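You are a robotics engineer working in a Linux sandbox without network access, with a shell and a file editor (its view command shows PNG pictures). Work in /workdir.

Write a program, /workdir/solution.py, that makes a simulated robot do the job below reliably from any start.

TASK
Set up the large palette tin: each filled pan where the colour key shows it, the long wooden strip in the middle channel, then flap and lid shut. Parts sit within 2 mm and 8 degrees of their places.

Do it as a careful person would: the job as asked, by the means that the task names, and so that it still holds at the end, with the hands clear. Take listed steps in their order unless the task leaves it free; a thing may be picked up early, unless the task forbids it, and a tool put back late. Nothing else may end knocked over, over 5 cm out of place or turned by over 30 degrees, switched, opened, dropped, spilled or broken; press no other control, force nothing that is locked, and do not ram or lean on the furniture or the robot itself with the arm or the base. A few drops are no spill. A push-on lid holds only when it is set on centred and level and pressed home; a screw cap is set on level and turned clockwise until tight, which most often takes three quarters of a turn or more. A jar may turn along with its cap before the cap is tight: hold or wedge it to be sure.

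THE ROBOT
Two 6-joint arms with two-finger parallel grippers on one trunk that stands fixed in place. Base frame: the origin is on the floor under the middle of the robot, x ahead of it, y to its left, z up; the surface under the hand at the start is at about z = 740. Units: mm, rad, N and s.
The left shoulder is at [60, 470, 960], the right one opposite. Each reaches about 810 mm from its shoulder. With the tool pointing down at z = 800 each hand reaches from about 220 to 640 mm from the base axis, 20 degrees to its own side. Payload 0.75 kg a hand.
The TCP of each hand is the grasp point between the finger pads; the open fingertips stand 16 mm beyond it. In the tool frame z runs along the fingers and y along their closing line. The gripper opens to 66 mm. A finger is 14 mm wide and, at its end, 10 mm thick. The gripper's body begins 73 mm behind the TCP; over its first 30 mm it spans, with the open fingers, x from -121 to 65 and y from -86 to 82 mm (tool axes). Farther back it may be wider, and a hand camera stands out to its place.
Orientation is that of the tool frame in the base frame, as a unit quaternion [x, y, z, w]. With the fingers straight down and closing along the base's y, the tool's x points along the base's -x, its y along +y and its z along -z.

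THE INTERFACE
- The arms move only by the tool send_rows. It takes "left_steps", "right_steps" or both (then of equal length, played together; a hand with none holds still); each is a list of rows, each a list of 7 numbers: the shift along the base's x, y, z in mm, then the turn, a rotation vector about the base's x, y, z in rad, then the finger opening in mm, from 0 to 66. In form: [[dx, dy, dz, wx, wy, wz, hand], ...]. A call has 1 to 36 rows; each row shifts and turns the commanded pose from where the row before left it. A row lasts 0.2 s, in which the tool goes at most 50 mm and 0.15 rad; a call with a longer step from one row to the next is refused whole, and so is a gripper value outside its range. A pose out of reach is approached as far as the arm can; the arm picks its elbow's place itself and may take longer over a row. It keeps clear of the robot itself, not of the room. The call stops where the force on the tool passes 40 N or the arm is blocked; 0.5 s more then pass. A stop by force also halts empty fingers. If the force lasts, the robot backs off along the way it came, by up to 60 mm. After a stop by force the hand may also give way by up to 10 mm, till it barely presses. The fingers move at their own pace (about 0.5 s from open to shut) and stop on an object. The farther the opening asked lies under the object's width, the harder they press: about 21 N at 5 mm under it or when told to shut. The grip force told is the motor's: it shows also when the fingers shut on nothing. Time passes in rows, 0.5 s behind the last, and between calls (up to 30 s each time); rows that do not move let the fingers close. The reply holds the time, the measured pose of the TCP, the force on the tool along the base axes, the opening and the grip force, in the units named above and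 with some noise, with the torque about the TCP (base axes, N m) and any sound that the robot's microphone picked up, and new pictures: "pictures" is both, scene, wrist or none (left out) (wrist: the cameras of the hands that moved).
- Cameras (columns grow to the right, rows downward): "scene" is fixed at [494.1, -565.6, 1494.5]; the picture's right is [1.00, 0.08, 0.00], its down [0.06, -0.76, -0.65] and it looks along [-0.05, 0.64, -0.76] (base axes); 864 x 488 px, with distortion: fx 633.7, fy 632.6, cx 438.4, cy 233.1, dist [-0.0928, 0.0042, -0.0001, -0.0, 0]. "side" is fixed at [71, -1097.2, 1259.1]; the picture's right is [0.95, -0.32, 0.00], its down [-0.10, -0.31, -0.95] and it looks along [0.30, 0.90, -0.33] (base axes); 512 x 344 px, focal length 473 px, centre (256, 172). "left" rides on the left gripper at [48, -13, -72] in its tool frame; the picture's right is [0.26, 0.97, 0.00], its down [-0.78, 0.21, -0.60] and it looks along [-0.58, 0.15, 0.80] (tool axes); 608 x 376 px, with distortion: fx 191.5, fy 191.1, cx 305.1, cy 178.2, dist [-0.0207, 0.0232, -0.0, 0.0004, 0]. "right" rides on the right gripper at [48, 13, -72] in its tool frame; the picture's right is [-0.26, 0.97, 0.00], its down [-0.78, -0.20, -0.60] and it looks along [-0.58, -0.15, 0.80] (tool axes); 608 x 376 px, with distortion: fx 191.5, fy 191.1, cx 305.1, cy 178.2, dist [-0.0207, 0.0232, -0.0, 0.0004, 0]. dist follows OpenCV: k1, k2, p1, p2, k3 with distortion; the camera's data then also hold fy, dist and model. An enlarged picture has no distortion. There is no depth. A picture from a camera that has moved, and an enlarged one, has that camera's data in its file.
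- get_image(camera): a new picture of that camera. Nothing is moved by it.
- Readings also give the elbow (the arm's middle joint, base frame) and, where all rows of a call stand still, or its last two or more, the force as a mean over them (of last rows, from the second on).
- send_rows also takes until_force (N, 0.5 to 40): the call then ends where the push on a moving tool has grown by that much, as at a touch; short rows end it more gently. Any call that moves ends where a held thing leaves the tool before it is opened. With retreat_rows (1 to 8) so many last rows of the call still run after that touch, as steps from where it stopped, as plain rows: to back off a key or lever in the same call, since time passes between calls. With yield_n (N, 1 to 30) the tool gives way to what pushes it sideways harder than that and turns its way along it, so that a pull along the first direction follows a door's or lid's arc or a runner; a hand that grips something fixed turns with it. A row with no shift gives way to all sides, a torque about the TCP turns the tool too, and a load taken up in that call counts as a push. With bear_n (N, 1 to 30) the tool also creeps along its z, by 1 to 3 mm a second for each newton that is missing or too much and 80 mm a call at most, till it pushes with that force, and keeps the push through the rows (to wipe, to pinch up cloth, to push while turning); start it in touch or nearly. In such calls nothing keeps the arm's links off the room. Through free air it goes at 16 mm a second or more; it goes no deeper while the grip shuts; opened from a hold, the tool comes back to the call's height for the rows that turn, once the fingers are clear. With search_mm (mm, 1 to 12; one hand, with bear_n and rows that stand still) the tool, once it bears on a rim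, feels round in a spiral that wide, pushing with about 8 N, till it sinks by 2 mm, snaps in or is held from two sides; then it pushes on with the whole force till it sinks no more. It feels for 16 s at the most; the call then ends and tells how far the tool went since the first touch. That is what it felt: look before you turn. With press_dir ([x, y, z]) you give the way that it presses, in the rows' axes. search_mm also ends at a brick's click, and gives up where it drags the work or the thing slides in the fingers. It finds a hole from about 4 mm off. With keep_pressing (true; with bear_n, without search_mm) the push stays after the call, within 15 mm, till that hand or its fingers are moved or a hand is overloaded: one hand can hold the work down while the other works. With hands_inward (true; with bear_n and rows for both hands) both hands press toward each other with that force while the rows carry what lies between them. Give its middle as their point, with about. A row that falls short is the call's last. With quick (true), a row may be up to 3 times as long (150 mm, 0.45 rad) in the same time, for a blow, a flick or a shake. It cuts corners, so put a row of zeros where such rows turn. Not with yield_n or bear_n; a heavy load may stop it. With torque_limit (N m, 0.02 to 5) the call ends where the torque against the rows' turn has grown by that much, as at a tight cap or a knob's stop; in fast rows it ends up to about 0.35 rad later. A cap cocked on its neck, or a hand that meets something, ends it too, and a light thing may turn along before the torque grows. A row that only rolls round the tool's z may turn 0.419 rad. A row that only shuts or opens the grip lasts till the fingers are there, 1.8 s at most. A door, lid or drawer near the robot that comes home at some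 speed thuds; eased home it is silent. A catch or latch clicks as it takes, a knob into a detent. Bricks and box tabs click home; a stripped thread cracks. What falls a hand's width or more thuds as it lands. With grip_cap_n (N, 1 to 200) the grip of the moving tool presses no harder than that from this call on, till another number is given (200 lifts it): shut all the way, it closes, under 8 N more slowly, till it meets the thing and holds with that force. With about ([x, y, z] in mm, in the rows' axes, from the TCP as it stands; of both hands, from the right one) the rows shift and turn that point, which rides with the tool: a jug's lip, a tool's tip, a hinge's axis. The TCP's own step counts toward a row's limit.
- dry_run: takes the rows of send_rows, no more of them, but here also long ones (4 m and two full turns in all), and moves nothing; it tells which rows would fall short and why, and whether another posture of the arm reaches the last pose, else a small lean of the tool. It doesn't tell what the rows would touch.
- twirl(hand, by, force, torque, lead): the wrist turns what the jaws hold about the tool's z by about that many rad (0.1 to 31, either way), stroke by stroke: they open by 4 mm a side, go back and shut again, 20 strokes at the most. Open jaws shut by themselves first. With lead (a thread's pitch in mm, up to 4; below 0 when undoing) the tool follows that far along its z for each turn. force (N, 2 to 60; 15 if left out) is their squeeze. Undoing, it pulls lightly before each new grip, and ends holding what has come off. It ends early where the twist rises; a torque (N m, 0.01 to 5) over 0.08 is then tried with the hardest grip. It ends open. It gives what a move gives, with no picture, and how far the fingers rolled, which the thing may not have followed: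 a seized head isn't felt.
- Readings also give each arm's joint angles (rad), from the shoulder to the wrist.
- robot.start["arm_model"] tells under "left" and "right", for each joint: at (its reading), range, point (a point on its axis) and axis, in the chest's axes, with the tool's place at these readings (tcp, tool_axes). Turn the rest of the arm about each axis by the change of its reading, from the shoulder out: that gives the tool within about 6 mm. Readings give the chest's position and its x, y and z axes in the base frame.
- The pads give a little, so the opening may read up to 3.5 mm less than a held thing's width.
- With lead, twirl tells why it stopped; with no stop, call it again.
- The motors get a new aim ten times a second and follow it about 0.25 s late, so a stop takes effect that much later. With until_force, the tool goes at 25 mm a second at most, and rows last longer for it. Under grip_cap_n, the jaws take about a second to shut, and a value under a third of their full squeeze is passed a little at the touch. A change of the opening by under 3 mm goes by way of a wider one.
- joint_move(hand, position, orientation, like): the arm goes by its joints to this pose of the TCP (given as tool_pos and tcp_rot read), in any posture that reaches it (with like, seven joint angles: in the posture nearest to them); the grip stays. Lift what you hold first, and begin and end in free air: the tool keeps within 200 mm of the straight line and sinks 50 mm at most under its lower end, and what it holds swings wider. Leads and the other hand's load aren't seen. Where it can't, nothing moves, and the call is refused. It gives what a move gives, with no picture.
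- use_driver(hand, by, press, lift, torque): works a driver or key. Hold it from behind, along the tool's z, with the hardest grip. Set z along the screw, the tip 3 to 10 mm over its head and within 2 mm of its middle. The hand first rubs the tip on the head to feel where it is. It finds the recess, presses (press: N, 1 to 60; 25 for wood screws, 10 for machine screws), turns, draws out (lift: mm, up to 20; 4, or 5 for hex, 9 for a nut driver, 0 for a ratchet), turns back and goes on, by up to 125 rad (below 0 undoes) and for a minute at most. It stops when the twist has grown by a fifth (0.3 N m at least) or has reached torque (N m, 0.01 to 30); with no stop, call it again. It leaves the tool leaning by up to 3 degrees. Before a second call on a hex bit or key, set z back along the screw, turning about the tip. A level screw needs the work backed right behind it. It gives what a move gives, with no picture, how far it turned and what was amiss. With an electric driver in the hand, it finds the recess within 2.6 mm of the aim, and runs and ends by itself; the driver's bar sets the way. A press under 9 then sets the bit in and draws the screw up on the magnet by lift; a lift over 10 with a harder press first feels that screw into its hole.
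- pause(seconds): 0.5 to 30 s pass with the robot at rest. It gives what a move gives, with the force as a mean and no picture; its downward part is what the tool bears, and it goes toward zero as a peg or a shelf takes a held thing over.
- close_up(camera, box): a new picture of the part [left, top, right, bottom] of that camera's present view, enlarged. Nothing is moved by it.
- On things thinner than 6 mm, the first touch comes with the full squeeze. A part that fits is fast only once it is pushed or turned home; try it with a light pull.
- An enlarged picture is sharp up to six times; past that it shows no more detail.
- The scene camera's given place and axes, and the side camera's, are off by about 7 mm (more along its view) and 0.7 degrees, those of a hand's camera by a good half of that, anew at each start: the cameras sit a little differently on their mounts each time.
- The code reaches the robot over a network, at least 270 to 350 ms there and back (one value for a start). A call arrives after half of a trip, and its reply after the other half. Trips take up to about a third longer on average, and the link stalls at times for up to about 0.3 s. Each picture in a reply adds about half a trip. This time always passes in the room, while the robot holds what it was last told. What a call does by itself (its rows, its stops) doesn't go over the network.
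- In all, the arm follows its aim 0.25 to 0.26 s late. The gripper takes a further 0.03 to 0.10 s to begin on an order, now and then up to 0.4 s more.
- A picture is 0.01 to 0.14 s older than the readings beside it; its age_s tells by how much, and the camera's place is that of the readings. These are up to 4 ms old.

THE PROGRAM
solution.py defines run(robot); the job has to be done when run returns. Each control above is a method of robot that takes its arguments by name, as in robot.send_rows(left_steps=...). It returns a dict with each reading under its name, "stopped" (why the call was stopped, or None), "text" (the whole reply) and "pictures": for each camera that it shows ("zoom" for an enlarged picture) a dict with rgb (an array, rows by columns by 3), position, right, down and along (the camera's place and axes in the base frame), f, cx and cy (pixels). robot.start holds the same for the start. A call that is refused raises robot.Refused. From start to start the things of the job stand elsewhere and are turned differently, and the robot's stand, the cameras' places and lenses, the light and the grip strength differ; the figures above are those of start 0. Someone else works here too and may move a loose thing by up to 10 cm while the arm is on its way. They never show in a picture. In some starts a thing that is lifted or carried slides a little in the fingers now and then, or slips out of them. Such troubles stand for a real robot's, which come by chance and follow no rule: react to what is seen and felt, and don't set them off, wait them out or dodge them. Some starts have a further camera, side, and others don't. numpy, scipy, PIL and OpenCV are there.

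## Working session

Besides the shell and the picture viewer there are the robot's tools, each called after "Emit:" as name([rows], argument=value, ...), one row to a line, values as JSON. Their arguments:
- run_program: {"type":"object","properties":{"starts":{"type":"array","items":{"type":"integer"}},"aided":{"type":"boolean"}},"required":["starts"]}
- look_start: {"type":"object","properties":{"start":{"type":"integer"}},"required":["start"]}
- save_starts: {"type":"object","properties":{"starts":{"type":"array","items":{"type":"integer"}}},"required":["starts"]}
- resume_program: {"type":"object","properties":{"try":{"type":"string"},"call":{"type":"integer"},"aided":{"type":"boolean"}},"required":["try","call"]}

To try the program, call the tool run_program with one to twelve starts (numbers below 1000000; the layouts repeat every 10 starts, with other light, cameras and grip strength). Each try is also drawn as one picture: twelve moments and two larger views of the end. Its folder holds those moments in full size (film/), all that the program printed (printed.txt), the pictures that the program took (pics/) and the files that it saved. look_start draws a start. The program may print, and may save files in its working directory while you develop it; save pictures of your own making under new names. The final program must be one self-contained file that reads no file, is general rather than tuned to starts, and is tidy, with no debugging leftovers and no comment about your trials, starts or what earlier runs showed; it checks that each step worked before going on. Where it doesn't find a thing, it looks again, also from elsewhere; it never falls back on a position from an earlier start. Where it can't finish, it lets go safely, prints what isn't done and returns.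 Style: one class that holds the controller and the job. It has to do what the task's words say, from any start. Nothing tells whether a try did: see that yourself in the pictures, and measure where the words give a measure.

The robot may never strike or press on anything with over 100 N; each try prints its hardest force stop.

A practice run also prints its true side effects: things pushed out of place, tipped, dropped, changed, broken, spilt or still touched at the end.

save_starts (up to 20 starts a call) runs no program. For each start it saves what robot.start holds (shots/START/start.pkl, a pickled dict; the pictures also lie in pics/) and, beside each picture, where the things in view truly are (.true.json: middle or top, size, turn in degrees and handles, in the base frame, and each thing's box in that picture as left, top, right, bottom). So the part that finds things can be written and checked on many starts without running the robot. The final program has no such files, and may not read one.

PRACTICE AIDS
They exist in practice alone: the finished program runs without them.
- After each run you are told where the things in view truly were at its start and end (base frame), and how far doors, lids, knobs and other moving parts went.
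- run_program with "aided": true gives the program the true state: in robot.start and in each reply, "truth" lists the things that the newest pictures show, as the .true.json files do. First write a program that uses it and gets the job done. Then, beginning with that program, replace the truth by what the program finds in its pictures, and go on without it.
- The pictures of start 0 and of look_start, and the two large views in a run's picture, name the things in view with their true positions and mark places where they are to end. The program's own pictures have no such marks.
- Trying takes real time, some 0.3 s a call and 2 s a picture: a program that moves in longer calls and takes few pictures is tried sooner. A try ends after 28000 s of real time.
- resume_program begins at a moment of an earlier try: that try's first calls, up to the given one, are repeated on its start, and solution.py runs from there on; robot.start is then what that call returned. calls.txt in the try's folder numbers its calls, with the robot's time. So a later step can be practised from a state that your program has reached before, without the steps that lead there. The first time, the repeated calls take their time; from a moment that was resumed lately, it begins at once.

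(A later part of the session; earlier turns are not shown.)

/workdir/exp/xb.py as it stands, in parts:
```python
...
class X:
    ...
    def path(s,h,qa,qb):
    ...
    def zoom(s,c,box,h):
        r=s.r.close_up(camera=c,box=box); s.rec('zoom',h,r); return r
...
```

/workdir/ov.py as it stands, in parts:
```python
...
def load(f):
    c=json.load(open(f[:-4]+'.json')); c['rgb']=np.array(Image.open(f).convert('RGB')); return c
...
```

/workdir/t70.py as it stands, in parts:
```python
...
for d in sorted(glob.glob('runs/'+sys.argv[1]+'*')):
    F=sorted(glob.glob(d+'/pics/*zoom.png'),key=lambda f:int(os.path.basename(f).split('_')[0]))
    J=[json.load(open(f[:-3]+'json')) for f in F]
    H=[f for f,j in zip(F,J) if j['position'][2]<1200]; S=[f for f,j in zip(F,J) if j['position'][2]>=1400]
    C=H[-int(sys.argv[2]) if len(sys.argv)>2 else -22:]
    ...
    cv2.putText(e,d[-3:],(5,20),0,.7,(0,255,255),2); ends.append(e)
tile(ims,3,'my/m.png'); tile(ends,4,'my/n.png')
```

Emit:
run_program(starts=[174,179,162,163,164,165,166,167,168,169,170,171])

```text
start 174: the program ran to its end; ended at 1568 s after 660 calls; force stops 0; side effects: none; picture: runs/042_start174/film.png
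truly, at the start (base frame, mm): large palette tin middle [420.0, -55.0, 748.0], turned -90.0 degrees; filled pan middle [270.0, 103.0, 745.0], turned 103.0 degrees; filled pan middle [385.0, -179.0, 745.0], turned -88.0 degrees; filled pan middle [430.0, 148.0, 745.0], turned 91.0 degrees; filled pan middle [269.0, -198.0, 745.0], turned -144.0 degrees; filled pan middle [514.0, -182.0, 745.0], turned -64.0 degrees; filled pan middle [447.0, -216.0, 745.0], turned 159.0 degrees; filled pan middle [287.0, -37.0, 745.0], turned -121.0 degrees; filled pan middle [488.0, 142.0, 745.0], turned 94.0 degrees; filled pan middle [587.0, -153.0, 745.0], turned -54.0 degrees; filled pan middle [573.0, -238.0, 745.0], turned -27.0 degrees; filled pan middle [333.0, -135.0, 745.0], turned 144.0 degrees; filled pan middle [306.0, -246.0, 745.0], turned 72.0 degrees; filled pan middle [243.0, -279.0, 745.0], turned 98.0 degrees; filled pan middle [602.0, -16.0, 745.0], turned -67.0 degrees; long wooden strip middle [516.0, 63.0, 745.0], turned 0.0 degrees
truly, at the end (base frame, mm): large palette tin middle [420.0, -50.0, 748.0], turned -91.0 degrees; filled pan middle [446.0, 14.0, 748.0], turned -90.0 degrees; filled pan middle [445.0, -8.0, 748.0], turned 90.0 degrees; filled pan middle [445.0, -29.0, 748.0], turned 90.0 degrees; filled pan middle [445.0, -50.0, 748.0], turned 89.0 degrees; filled pan middle [445.0, -72.0, 748.0], turned 89.0 degrees; filled pan middle [445.0, -94.0, 748.0], turned 91.0 degrees; filled pan middle [396.0, 15.0, 748.0], turned 89.0 degrees; filled pan middle [396.0, -7.0, 748.0], turned -91.0 degrees; filled pan middle [396.0, -29.0, 748.0], turned -91.0 degrees; filled pan middle [395.0, -50.0, 748.0], turned 89.0 degrees; filled pan middle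 [395.0, -72.0, 748.0], turned -91.0 degrees; filled pan middle [394.0, -93.0, 748.0], turned 89.0 degrees; filled pan middle [394.0, -115.0, 748.0], turned -91.0 degrees; long wooden strip middle [420.0, -51.0, 748.0], turned -91.0 degrees; thumb nut middle [295.0, -353.0, 746.0], turned -90.0 degrees
The tin is filled and shut.

start 179: the program ran to its end; ended at 1663 s after 659 calls; force stops 0; side effects: none; picture: runs/042_start179/film.png
truly, at the start (base frame, mm): large palette tin middle [412.0, -53.0, 748.0], turned -91.0 degrees; filled pan middle [271.0, 55.0, 745.0], turned -98.0 degrees; filled pan middle [596.0, -188.0, 745.0], turned 167.0 degrees; filled pan middle [477.0, 142.0, 745.0], turned -92.0 degrees; filled pan middle [353.0, -200.0, 745.0], turned -68.0 degrees; filled pan middle [587.0, -19.0, 745.0], turned -1.0 degrees; filled pan middle [347.0, 157.0, 745.0], turned 88.0 degrees; filled pan middle [309.0, -13.0, 745.0], turned 58.0 degrees; filled pan middle [253.0, -8.0, 745.0], turned 35.0 degrees; filled pan middle [411.0, -198.0, 745.0], turned -86.0 degrees; filled pan middle [289.0, -169.0, 745.0], turned 158.0 degrees; filled pan middle [476.0, -183.0, 745.0], turned 20.0 degrees; filled pan middle [529.0, -178.0, 745.0], turned 89.0 degrees; filled pan middle [591.0, 120.0, 745.0], turned -59.0 degrees; long wooden strip middle [507.0, 70.0, 745.0], turned -3.0 degrees; large tin flap middle [315.0, -50.0, 757.0], turned to 180.0 degrees (shut 0.0, open 180.0)
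truly, at the end (base frame, mm): large palette tin middle [414.0, -47.0, 748.0], turned -91.0 degrees; filled pan middle [440.0, 17.0, 748.0], turned 89.0 degrees; filled pan middle [440.0, -5.0, 748.0], turned 89.0 degrees; filled pan middle [439.0, -26.0, 748.0], turned -91.0 degrees; filled pan middle [439.0, -69.0, 748.0], turned -91.0 degrees; filled pan middle [439.0, -91.0, 748.0], turned 89.0 degrees; filled pan middle [439.0, -113.0, 748.0], turned 89.0 degrees; filled pan middle [390.0, 18.0, 748.0], turned 89.0 degrees; filled pan middle [390.0, -4.0, 748.0], turned -90.0 degrees; filled pan middle [389.0, -26.0, 748.0], turned -91.0 degrees; filled pan middle [389.0, -47.0, 748.0], turned 89.0 degrees; filled pan middle [389.0, -69.0, 748.0], turned -91.0 degrees; filled pan middle [388.0, -112.0, 748.0], turned -91.0 degrees; long wooden strip middle [414.0, -48.0, 748.0], turned -91.0 degrees; thumb nut middle [295.0, -353.0, 746.0], turned -90.0 degrees; thumb nut middle [295.0, -297.0, 746.0], turned -90.0 degrees
truly, parts that move: large tin flap turns from 0 (shut) to 180 (open) degrees: 180 at the start, -0 to 180 on the way, -0 at the end; large tin lid turns from 0 (shut) to 180 (open) degrees: 180 at the start, -0 to 180 on the way, -0 at the end
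The tin is filled and shut.

start 162: the program ran to its end; ended at 1377 s after 576 calls; force stops 0; side effects: none; picture: runs/042_start162/film.png
truly, at the start (base frame, mm): large palette tin middle [424.0, -168.0, 748.0], turned -89.0 degrees; filled pan middle [344.0, -22.0, 745.0], turned 112.0 degrees; filled pan middle [370.0, -296.0, 745.0], turned -70.0 degrees; filled pan middle [277.0, 28.0, 745.0], turned 69.0 degrees; filled pan middle [303.0, -272.0, 745.0], turned -88.0 degrees; filled pan middle [459.0, -327.0, 745.0], turned -68.0 degrees; filled pan middle [570.0, -327.0, 745.0], turned 132.0 degrees; filled pan middle [247.0, -24.0, 745.0], turned -73.0 degrees; filled pan middle [391.0, 34.0, 745.0], turned 9.0 degrees; filled pan middle [591.0, -279.0, 745.0], turned 180.0 degrees; filled pan middle [310.0, -323.0, 745.0], turned -91.0 degrees; filled pan middle [259.0, -226.0, 745.0], turned 137.0 degrees; filled pan middle [475.0, 42.0, 745.0], turned -135.0 degrees; filled pan middle [540.0, -274.0, 745.0], turned 102.0 degrees; filled pan middle [586.0, 7.0, 745.0], turned 8.0 degrees; long wooden strip middle [495.0, -44.0, 745.0], turned 5.0 degrees
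truly, at the end (base frame, mm): large palette tin middle [424.0, -161.0, 748.0], turned -91.0 degrees; filled pan middle [451.0, -97.0, 748.0], turned 89.0 degrees; filled pan middle [450.0, -119.0, 748.0], turned -91.0 degrees; filled pan middle [449.0, -140.0, 748.0], turned 89.0 degrees; filled pan middle [449.0, -162.0, 748.0], turned -91.0 degrees; filled pan middle [449.0, -184.0, 748.0], turned -91.0 degrees; filled pan middle [449.0, -205.0, 748.0], turned 89.0 degrees; filled pan middle [448.0, -226.0, 748.0], turned 89.0 degrees; filled pan middle [401.0, -96.0, 748.0], turned 88.0 degrees; filled pan middle [400.0, -118.0, 748.0], turned 89.0 degrees; filled pan middle [399.0, -139.0, 748.0], turned -91.0 degrees; filled pan middle [399.0, -161.0, 748.0], turned 89.0 degrees; filled pan middle [399.0, -182.0, 748.0], turned -91.0 degrees; filled pan middle [398.0, -204.0, 748.0], turned 89.0 degrees; filled pan middle [398.0, -225.0, 748.0], turned 89.0 degrees; long wooden strip middle [424.0, -161.0, 748.0], turned 89.0 degrees
The tin is filled and shut.

start 163: the program ran to its end; ended at 1459 s after 613 calls; force stops 0; side effects: none; picture: runs/042_start163/film.png
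truly, at the start (base frame, mm): large palette tin middle [450.0, -108.0, 748.0], turned -89.0 degrees; filled pan middle [351.0, 53.0, 745.0], turned 96.0 degrees; filled pan middle [476.0, 58.0, 745.0], turned 82.0 degrees; filled pan middle [331.0, -7.0, 745.0], turned -47.0 degrees; filled pan middle [460.0, -285.0, 745.0], turned -161.0 degrees; filled pan middle [561.0, -204.0, 745.0], turned -75.0 degrees; filled pan middle [423.0, -231.0, 745.0], turned 166.0 degrees; filled pan middle [605.0, 63.0, 745.0], turned -35.0 degrees; filled pan middle [304.0, 97.0, 745.0], turned -169.0 degrees; filled pan middle [418.0, 69.0, 745.0], turned 142.0 degrees; filled pan middle [512.0, -284.0, 745.0], turned 140.0 degrees; filled pan middle [351.0, -193.0, 745.0], turned -81.0 degrees; filled pan middle [626.0, -284.0, 745.0], turned 171.0 degrees; filled pan middle [565.0, -260.0, 745.0], turned 163.0 degrees; filled pan middle [542.0, 73.0, 745.0], turned -148.0 degrees; long wooden strip middle [555.0, 6.0, 745.0], turned -1.0 degrees
truly, at the end (base frame, mm): large palette tin middle [450.0, -103.0, 748.0], turned -90.0 degrees; filled pan middle [475.0, -38.0, 748.0], turned 90.0 degrees; filled pan middle [475.0, -60.0, 748.0], turned 90.0 degrees; filled pan middle [475.0, -81.0, 748.0], turned -90.0 degrees; filled pan middle [475.0, -104.0, 748.0], turned 90.0 degrees; filled pan middle [475.0, -147.0, 748.0], turned 90.0 degrees; filled pan middle [475.0, -168.0, 748.0], turned -90.0 degrees; filled pan middle [425.0, -39.0, 748.0], turned 90.0 degrees; filled pan middle [425.0, -60.0, 748.0], turned 90.0 degrees; filled pan middle [424.0, -82.0, 748.0], turned 90.0 degrees; filled pan middle [425.0, -103.0, 748.0], turned -90.0 degrees; filled pan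 middle [425.0, -125.0, 748.0], turned -90.0 degrees; filled pan middle [425.0, -146.0, 748.0], turned 89.0 degrees; filled pan middle [425.0, -168.0, 748.0], turned 90.0 degrees; long wooden strip middle [450.0, -104.0, 748.0], turned -90.0 degrees; thumb nut middle [345.0, -347.0, 746.0], turned -90.0 degrees
The tin is filled and shut.

start 164: the program ran to its end; ended at 1453 s after 585 calls; force stops 0; side effects: none; picture: runs/042_start164/film.png
truly, at the start (base frame, mm): large palette tin middle [420.0, -55.0, 748.0], turned -90.0 degrees; filled pan middle [270.0, 103.0, 745.0], turned 103.0 degrees; filled pan middle [385.0, -179.0, 745.0], turned -88.0 degrees; filled pan middle [430.0, 148.0, 745.0], turned 91.0 degrees; filled pan middle [269.0, -198.0, 745.0], turned -144.0 degrees; filled pan middle [514.0, -182.0, 745.0], turned -64.0 degrees; filled pan middle [447.0, -216.0, 745.0], turned 159.0 degrees; filled pan middle [287.0, -37.0, 745.0], turned -121.0 degrees; filled pan middle [488.0, 142.0, 745.0], turned 94.0 degrees; filled pan middle [587.0, -153.0, 745.0], turned -54.0 degrees; filled pan middle [573.0, -238.0, 745.0], turned -27.0 degrees; filled pan middle [333.0, -135.0, 745.0], turned 144.0 degrees; filled pan middle [306.0, -246.0, 745.0], turned 72.0 degrees; filled pan middle [243.0, -279.0, 745.0], turned 98.0 degrees; filled pan middle [602.0, -16.0, 745.0], turned -67.0 degrees; long wooden strip middle [516.0, 63.0, 745.0], turned 0.0 degrees
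truly, at the end (base frame, mm): large palette tin middle [423.0, -53.0, 748.0], turned -90.0 degrees; filled pan middle [448.0, 11.0, 748.0], turned -90.0 degrees; filled pan middle [448.0, -10.0, 748.0], turned 89.0 degrees; filled pan middle [448.0, -32.0, 748.0], turned 90.0 degrees; filled pan middle [448.0, -53.0, 748.0], turned 90.0 degrees; filled pan middle [448.0, -75.0, 748.0], turned -90.0 degrees; filled pan middle [448.0, -97.0, 748.0], turned 90.0 degrees; filled pan middle [447.0, -118.0, 748.0], turned 90.0 degrees; filled pan middle [397.0, 12.0, 748.0], turned 89.0 degrees; filled pan middle [398.0, -10.0, 748.0], turned -90.0 degrees; filled pan middle [398.0, -32.0, 748.0], turned -90.0 degrees; filled pan middle [398.0, -53.0, 748.0], turned 90.0 degrees; filled pan middle [398.0, -75.0, 748.0], turned -90.0 degrees; filled pan middle [398.0, -96.0, 748.0], turned 90.0 degrees; filled pan middle [398.0, -117.0, 748.0], turned -90.0 degrees; long wooden strip middle [423.0, -53.0, 748.0], turned -90.0 degrees
The tin is filled and shut.

start 165: the program ran to its end; ended at 1644 s after 665 calls; force stops 0; side effects: none; picture: runs/042_start165/film.png
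truly, at the start (base frame, mm): large palette tin middle [439.0, -4.0, 748.0], turned -95.0 degrees; filled pan middle [268.0, 122.0, 745.0], turned -175.0 degrees; filled pan middle [318.0, -127.0, 745.0], turned 146.0 degrees; filled pan middle [577.0, 174.0, 745.0], turned 156.0 degrees; filled pan middle [291.0, -12.0, 745.0], turned -171.0 degrees; filled pan middle [500.0, -137.0, 745.0], turned -106.0 degrees; filled pan middle [393.0, -182.0, 745.0], turned -23.0 degrees; filled pan middle [413.0, 176.0, 745.0], turned -67.0 degrees; filled pan middle [332.0, 196.0, 745.0], turned -144.0 degrees; filled pan middle [327.0, 113.0, 745.0], turned 64.0 degrees; filled pan middle [498.0, -186.0, 745.0], turned 23.0 degrees; filled pan middle [425.0, -128.0, 745.0], turned -108.0 degrees; filled pan middle [449.0, -187.0, 745.0], turned 44.0 degrees; filled pan middle [585.0, -154.0, 745.0], turned -88.0 degrees; filled pan middle [464.0, 177.0, 745.0], turned -29.0 degrees; long wooden strip middle [491.0, 119.0, 745.0], turned -4.0 degrees
truly, at the end (base frame, mm): large palette tin middle [447.0, 1.0, 748.0], turned -91.0 degrees; filled pan middle [473.0, 66.0, 748.0], turned -91.0 degrees; filled pan middle [473.0, 44.0, 748.0], turned 89.0 degrees; filled pan middle [473.0, 23.0, 748.0], turned -91.0 degrees; filled pan middle [473.0, 1.0, 748.0], turned -91.0 degrees; filled pan middle [472.0, -21.0, 748.0], turned -91.0 degrees; filled pan middle [472.0, -42.0, 748.0], turned 89.0 degrees; filled pan middle [472.0, -64.0, 748.0], turned 89.0 degrees; filled pan middle [423.0, 67.0, 748.0], turned -91.0 degrees; filled pan middle [423.0, 45.0, 748.0], turned 89.0 degrees; filled pan middle [422.0, 23.0, 748.0], turned 89.0 degrees; filled pan middle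 [422.0, 2.0, 748.0], turned -91.0 degrees; filled pan middle [422.0, -20.0, 748.0], turned 89.0 degrees; filled pan middle [422.0, -41.0, 748.0], turned -91.0 degrees; filled pan middle [422.0, -63.0, 748.0], turned -91.0 degrees; long wooden strip middle [447.0, 1.0, 748.0], turned -91.0 degrees
The tin is filled and shut.

start 166: the program ran to its end; ended at 1401 s after 574 calls; force stops 0; side effects: none; picture: runs/042_start166/film.png
truly, at the start (base frame, mm): large palette tin middle [442.0, 56.0, 748.0], turned -95.0 degrees; filled pan middle [277.0, 28.0, 745.0], turned -87.0 degrees; filled pan middle [278.0, -75.0, 745.0], turned -13.0 degrees; filled pan middle [566.0, 208.0, 745.0], turned -47.0 degrees; filled pan middle [322.0, 142.0, 745.0], turned -12.0 degrees; filled pan middle [339.0, -20.0, 745.0], turned -119.0 degrees; filled pan middle [385.0, -75.0, 745.0], turned 21.0 degrees; filled pan middle [451.0, 228.0, 745.0], turned -34.0 degrees; filled pan middle [312.0, 220.0, 745.0], turned -101.0 degrees; filled pan middle [386.0, 229.0, 745.0], turned 47.0 degrees; filled pan middle [451.0, -101.0, 745.0], turned 121.0 degrees; filled pan middle [330.0, -125.0, 745.0], turned -117.0 degrees; filled pan middle [508.0, -105.0, 745.0], turned -161.0 degrees; filled pan middle [389.0, -143.0, 745.0], turned -63.0 degrees; filled pan middle [559.0, -71.0, 745.0], turned 62.0 degrees; long wooden strip middle [451.0, 171.0, 745.0], turned 2.0 degrees
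truly, at the end (base frame, mm): large palette tin middle [445.0, 59.0, 748.0], turned -95.0 degrees; filled pan middle [476.0, 122.0, 748.0], turned -95.0 degrees; filled pan middle [474.0, 100.0, 748.0], turned 85.0 degrees; filled pan middle [472.0, 79.0, 748.0], turned -95.0 degrees; filled pan middle [471.0, 57.0, 748.0], turned 85.0 degrees; filled pan middle [469.0, 36.0, 748.0], turned -94.0 degrees; filled pan middle [467.0, 14.0, 748.0], turned 86.0 degrees; filled pan middle [465.0, -7.0, 748.0], turned 85.0 degrees; filled pan middle [426.0, 126.0, 748.0], turned -94.0 degrees; filled pan middle [424.0, 104.0, 748.0], turned 86.0 degrees; filled pan middle [422.0, 83.0, 748.0], turned 86.0 degrees; filled pan middle [421.0, 61.0, 748.0], turned -94.0 degrees; filled pan middle [419.0, 39.0, 748.0], turned -95.0 degrees; filled pan middle [417.0, 18.0, 748.0], turned 85.0 degrees; filled pan middle [415.0, -3.0, 748.0], turned 85.0 degrees; long wooden strip middle [445.0, 59.0, 748.0], turned -95.0 degrees
The tin is filled and shut.

start 167: the program ran to its end; ended at 1195 s after 505 calls; force stops 0; side effects: none; picture: runs/042_start167/film.png
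truly, at the start (base frame, mm): large palette tin middle [420.0, -5.0, 748.0], turned -90.0 degrees; filled pan middle [263.0, 197.0, 745.0], turned -87.0 degrees; filled pan middle [573.0, -119.0, 745.0], turned 104.0 degrees; filled pan middle [332.0, 52.0, 745.0], turned -166.0 degrees; filled pan middle [292.0, -96.0, 745.0], turned -1.0 degrees; filled pan middle [405.0, -134.0, 745.0], turned -91.0 degrees; filled pan middle [386.0, 145.0, 745.0], turned 122.0 degrees; filled pan middle [261.0, 38.0, 745.0], turned 101.0 degrees; filled pan middle [313.0, 102.0, 745.0], turned 21.0 degrees; filled pan middle [554.0, 179.0, 745.0], turned 135.0 degrees; filled pan middle [494.0, -173.0, 745.0], turned -51.0 degrees; filled pan middle [288.0, -184.0, 745.0], turned -6.0 degrees; filled pan middle [514.0, -120.0, 745.0], turned -102.0 degrees; filled pan middle [339.0, -163.0, 745.0], turned 159.0 degrees; filled pan middle [281.0, 155.0, 745.0], turned 83.0 degrees; long wooden strip middle [493.0, 128.0, 745.0], turned 7.0 degrees
truly, at the end (base frame, mm): large palette tin middle [419.0, 1.0, 748.0], turned -92.0 degrees; filled pan middle [446.0, 66.0, 748.0], turned 88.0 degrees; filled pan middle [446.0, 44.0, 748.0], turned 88.0 degrees; filled pan middle [445.0, 22.0, 748.0], turned -92.0 degrees; filled pan middle [444.0, 1.0, 748.0], turned 88.0 degrees; filled pan middle [444.0, -21.0, 748.0], turned 88.0 degrees; filled pan middle [443.0, -42.0, 748.0], turned -92.0 degrees; filled pan middle [442.0, -65.0, 748.0], turned 89.0 degrees; filled pan middle [397.0, 67.0, 748.0], turned 88.0 degrees; filled pan middle [396.0, 45.0, 748.0], turned 88.0 degrees; filled pan middle [395.0, 23.0, 748.0], turned -92.0 degrees; filled pan middle [394.0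, 2.0, 748.0], turned 88.0 degrees; filled pan middle [394.0, -20.0, 748.0], turned -92.0 degrees; filled pan middle [393.0, -41.0, 748.0], turned 88.0 degrees; filled pan middle [392.0, -63.0, 748.0], turned 88.0 degrees; long wooden strip middle [419.0, 1.0, 748.0], turned -92.0 degrees
The tin is filled and shut.

start 168: the program ran to its end; ended at 1654 s after 645 calls; force stops 0; side effects: none; picture: runs/042_start168/film.png
truly, at the start (base frame, mm): large palette tin middle [427.0, -39.0, 748.0], turned -177.0 degrees; filled pan middle [374.0, 121.0, 745.0], turned 163.0 degrees; filled pan middle [296.0, -251.0, 745.0], turned 2.0 degrees; filled pan middle [583.0, 12.0, 745.0], turned 82.0 degrees; filled pan middle [256.0, -191.0, 745.0], turned -131.0 degrees; filled pan middle [446.0, -208.0, 745.0], turned -77.0 degrees; filled pan middle [599.0, -69.0, 745.0], turned -96.0 degrees; filled pan middle [289.0, -38.0, 745.0], turned 91.0 degrees; filled pan middle [535.0, -154.0, 745.0], turned -124.0 degrees; filled pan middle [586.0, -169.0, 745.0], turned -66.0 degrees; filled pan middle [365.0, -228.0, 745.0], turned 36.0 degrees; filled pan middle [309.0, -134.0, 745.0], turned -123.0 degrees; filled pan middle [249.0, -129.0, 745.0], turned 169.0 degrees; filled pan middle [323.0, 125.0, 745.0], turned 58.0 degrees; long wooden strip middle [500.0, 89.0, 745.0], turned -23.0 degrees; thumb nut middle [295.0, -297.0, 746.0], turned -90.0 degrees
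truly, at the end (base frame, mm): large palette tin middle [442.0, -33.0, 748.0], turned 178.0 degrees; filled pan middle [506.0, -60.0, 748.0], turned -2.0 degrees; filled pan middle [484.0, -59.0, 748.0], turned 178.0 degrees; filled pan middle [462.0, -58.0, 748.0], turned 178.0 degrees; filled pan middle [441.0, -58.0, 748.0], turned 178.0 degrees; filled pan middle [419.0, -57.0, 748.0], turned 178.0 degrees; filled pan middle [398.0, -56.0, 748.0], turned 179.0 degrees; filled pan middle [376.0, -55.0, 748.0], turned 178.0 degrees; filled pan middle [507.0, -9.0, 748.0], turned -2.0 degrees; filled pan middle [464.0, -8.0, 748.0], turned -2.0 degrees; filled pan middle [442.0, -7.0, 748.0], turned 178.0 degrees; filled pan middle [421.0, -7.0, 748.0], turned 178.0 degrees; filled pan middle [399.0, -6.0, 748.0], turned -2.0 degrees; filled pan middle [378.0, -5.0, 748.0], turned -2.0 degrees; long wooden strip middle [441.0, -32.0, 748.0], turned -2.0 degrees; thumb nut middle [295.0, -353.0, 746.0], turned -90.0 degrees
truly, parts that move: large tin flap turns from 0 (shut) to 180 (open) degrees: 180 at the start, -0 to 180 on the way, -0 at the end; large tin lid turns from 0 (shut) to 180 (open) degrees: 179.4 at the start, 90.3 to 180 on the way, 90.3 at the end
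The tin is filled and shut.

start 169: the program ran to its end; ended at 1672 s after 665 calls; force stops 0; side effects: none; picture: runs/042_start169/film.png
truly, at the start (base frame, mm): large palette tin middle [412.0, -53.0, 748.0], turned -91.0 degrees; filled pan middle [271.0, 55.0, 745.0], turned -98.0 degrees; filled pan middle [596.0, -188.0, 745.0], turned 167.0 degrees; filled pan middle [477.0, 142.0, 745.0], turned -92.0 degrees; filled pan middle [353.0, -200.0, 745.0], turned -68.0 degrees; filled pan middle [587.0, -19.0, 745.0], turned -1.0 degrees; filled pan middle [347.0, 157.0, 745.0], turned 88.0 degrees; filled pan middle [253.0, -8.0, 745.0], turned 35.0 degrees; filled pan middle [411.0, -198.0, 745.0], turned -86.0 degrees; filled pan middle [289.0, -169.0, 745.0], turned 158.0 degrees; filled pan middle [476.0, -183.0, 745.0], turned 20.0 degrees; filled pan middle [529.0, -178.0, 745.0], turned 89.0 degrees; filled pan middle [591.0, 120.0, 745.0], turned -59.0 degrees; long wooden strip middle [507.0, 70.0, 745.0], turned -3.0 degrees; large tin flap middle [315.0, -50.0, 757.0], turned to 180.0 degrees (shut 0.0, open 180.0); thumb nut middle [295.0, -297.0, 746.0], turned -90.0 degrees
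truly, at the end (base frame, mm): large palette tin middle [411.0, -45.0, 748.0], turned -93.0 degrees; filled pan middle [439.0, 19.0, 748.0], turned 87.0 degrees; filled pan middle [438.0, -3.0, 748.0], turned -92.0 degrees; filled pan middle [437.0, -25.0, 748.0], turned -93.0 degrees; filled pan middle [435.0, -67.0, 748.0], turned -93.0 degrees; filled pan middle [434.0, -89.0, 748.0], turned 88.0 degrees; filled pan middle [433.0, -110.0, 748.0], turned 88.0 degrees; filled pan middle [388.0, -1.0, 748.0], turned -93.0 degrees; filled pan middle [387.0, -23.0, 748.0], turned -93.0 degrees; filled pan middle [386.0, -44.0, 748.0], turned 87.0 degrees; filled pan middle [385.0, -65.0, 748.0], turned -93.0 degrees; filled pan middle [384.0, -87.0, 748.0], turned -93.0 degrees; filled pan middle [382.0, -109.0, 748.0], turned -92.0 degrees; long wooden strip middle [411.0, -45.0, 748.0], turned -93.0 degrees; thumb nut middle [295.0, -353.0, 746.0], turned -90.0 degrees; thumb nut middle [295.0, -297.0, 746.0], turned -90.0 degrees
truly, parts that move: large tin flap turns from 0 (shut) to 180 (open) degrees: 180 at the start, -0 to 180 on the way, -0 at the end; large tin lid turns from 0 (shut) to 180 (open) degrees: 180 at the start, -0 to 180 on the way, -0 at the end
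The tin is filled and shut.

start 170: the program ran to its end; ended at 1390 s after 575 calls; force stops 0; side effects: none; picture: runs/042_start170/film.png
truly, at the start (base frame, mm): large palette tin middle [434.0, -51.0, 748.0], turned -89.0 degrees; filled pan middle [250.0, 48.0, 745.0], turned 48.0 degrees; filled pan middle [331.0, -127.0, 745.0], turned 157.0 degrees; filled pan middle [441.0, 114.0, 745.0], turned -149.0 degrees; filled pan middle [284.0, -80.0, 745.0], turned 42.0 degrees; filled pan middle [522.0, -162.0, 745.0], turned -85.0 degrees; filled pan middle [285.0, -204.0, 745.0], turned 85.0 degrees; filled pan middle [269.0, 125.0, 745.0], turned -70.0 degrees; filled pan middle [323.0, 79.0, 745.0], turned -160.0 degrees; filled pan middle [460.0, -169.0, 745.0], turned -65.0 degrees; filled pan middle [433.0, -227.0, 745.0], turned 94.0 degrees; filled pan middle [580.0, -189.0, 745.0], turned 66.0 degrees; filled pan middle [380.0, -179.0, 745.0], turned -61.0 degrees; filled pan middle [563.0, 106.0, 745.0], turned 106.0 degrees; long wooden strip middle [444.0, 67.0, 745.0], turned 3.0 degrees; thumb nut middle [295.0, -297.0, 746.0], turned -90.0 degrees
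truly, at the end (base frame, mm): large palette tin middle [436.0, -55.0, 748.0], turned -89.0 degrees; filled pan middle [460.0, 10.0, 748.0], turned -89.0 degrees; filled pan middle [461.0, -12.0, 748.0], turned 91.0 degrees; filled pan middle [461.0, -33.0, 748.0], turned -90.0 degrees; filled pan middle [462.0, -55.0, 748.0], turned 91.0 degrees; filled pan middle [462.0, -76.0, 748.0], turned -90.0 degrees; filled pan middle [462.0, -98.0, 748.0], turned 91.0 degrees; filled pan middle [410.0, 10.0, 748.0], turned 91.0 degrees; filled pan middle [411.0, -12.0, 748.0], turned 91.0 degrees; filled pan middle [411.0, -34.0, 748.0], turned 91.0 degrees; filled pan middle [412.0, -55.0, 748.0], turned 91.0 degrees; filled pan middle [412.0, -77.0, 748.0], turned 91.0 degrees; filled pan middle [411.0, -98.0, 748.0], turned -90.0 degrees; filled pan middle [412.0, -120.0, 748.0], turned -89.0 degrees; long wooden strip middle [436.0, -55.0, 748.0], turned -89.0 degrees; thumb nut middle [295.0, -353.0, 746.0], turned -90.0 degrees
truly, parts that move: large tin flap turns from 0 (shut) to 180 (open) degrees: 180 at the start, -0 to 180 on the way, -0 at the end; large tin lid turns from 0 (shut) to 180 (open) degrees: 180 at the start, -0 to 180 on the way, -0 at the end
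The tin is filled and shut.

start 171: the program ran to its end; ended at 1479 s after 602 calls; force stops 0; side effects: none; picture: runs/042_start171/film.png
truly, at the start (base frame, mm): large palette tin middle [441.0, -44.0, 748.0], turned -92.0 degrees; filled pan middle [294.0, 110.0, 745.0], turned 21.0 degrees; filled pan middle [405.0, -226.0, 745.0], turned -54.0 degrees; filled pan middle [351.0, 126.0, 745.0], turned 15.0 degrees; filled pan middle [245.0, -230.0, 745.0], turned 121.0 degrees; filled pan middle [552.0, -144.0, 745.0], turned -86.0 degrees; filled pan middle [511.0, -221.0, 745.0], turned -52.0 degrees; filled pan middle [319.0, -37.0, 745.0], turned 8.0 degrees; filled pan middle [268.0, -1.0, 745.0], turned -105.0 degrees; filled pan middle [320.0, 36.0, 745.0], turned -84.0 degrees; filled pan middle [305.0, -95.0, 745.0], turned 161.0 degrees; filled pan middle [390.0, -164.0, 745.0], turned -177.0 degrees; filled pan middle [520.0, 145.0, 745.0], turned 134.0 degrees; filled pan middle [338.0, -154.0, 745.0], turned 113.0 degrees; filled pan middle [452.0, 112.0, 745.0], turned 77.0 degrees; long wooden strip middle [490.0, 68.0, 745.0], turned -3.0 degrees
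truly, at the end (base frame, mm): large palette tin middle [441.0, -39.0, 748.0], turned -94.0 degrees; filled pan middle [470.0, 24.0, 748.0], turned 86.0 degrees; filled pan middle [469.0, 2.0, 748.0], turned 86.0 degrees; filled pan middle [467.0, -19.0, 748.0], turned 86.0 degrees; filled pan middle [464.0, -62.0, 748.0], turned -94.0 degrees; filled pan middle [463.0, -84.0, 748.0], turned 86.0 degrees; filled pan middle [461.0, -105.0, 748.0], turned 86.0 degrees; filled pan middle [420.0, 27.0, 748.0], turned 86.0 degrees; filled pan middle [418.0, 6.0, 748.0], turned -94.0 degrees; filled pan middle [417.0, -16.0, 748.0], turned 86.0 degrees; filled pan middle [416.0, -38.0, 748.0], turned -94.0 degrees; filled pan middle [414.0, -59.0, 748.0], turned 86.0 degrees; filled pan middle [413.0, -81.0, 748.0], turned 86.0 degrees; filled pan middle [411.0, -102.0, 748.0], turned 86.0 degrees; long wooden strip middle [440.0, -39.0, 748.0], turned -94.0 degrees; thumb nut middle [295.0, -353.0, 746.0], turned -90.0 degrees
The tin is filled and shut.
```

```bash
cd /workdir && cat > t73.py <<'E'
import glob,json,sys,os,cv2,numpy as np
def tile(ims,cols,out):
    h=max(i.shape[0] for i in ims); w=max(i.shape[1] for i in ims)
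    W=np.zeros((h*((len(ims)+cols-1)//cols),w*cols,3),np.uint8)
    for k,i in enumerate(ims): W[k//cols*h:k//cols*h+i.shape[0],k%cols*w:k%cols*w+i.shape[1]]=i
    cv2.imwrite(out,W)
def colours(im):
    hsv=cv2.cvtColor(im,cv2.COLOR_BGR2HSV); h,s,v=[hsv[...,i].astype(int) for i in range(3)]
    return min(((h>=a)&(h<=b)&(s>90)&(v>50)).sum() for a,b in [(22,32),(40,70),(82,95),(128,145),(160,172)])
ims=[]
for d in sorted(glob.glob('runs/'+sys.argv[1]+'*')):
    F=sorted(glob.glob(d+'/pics/*zoom.png'),key=lambda f:int(os.path.basename(f).split('_')[0]))
    J=[json.load(open(f[:-3]+'json')) for f in F]
    H=[f for f,j in zip(F,J) if j['position'][2]<1200]
    C=[f for f in H[-22:] if colours(cv2.imread(f))>900][-2:]
    for f in C:
        im=cv2.resize(cv2.imread(f),(400,248),interpolation=cv2.INTER_AREA); cv2.putText(im,d[-3:]+' '+os.path.basename(f)[:3],(5,20),0,.7,(0,255,255),2); ims.append(im)
tile(ims,4,'my/m.png')
E
python3 t70.py 042; python3 t73.py 042
```

```text
(no output)
```

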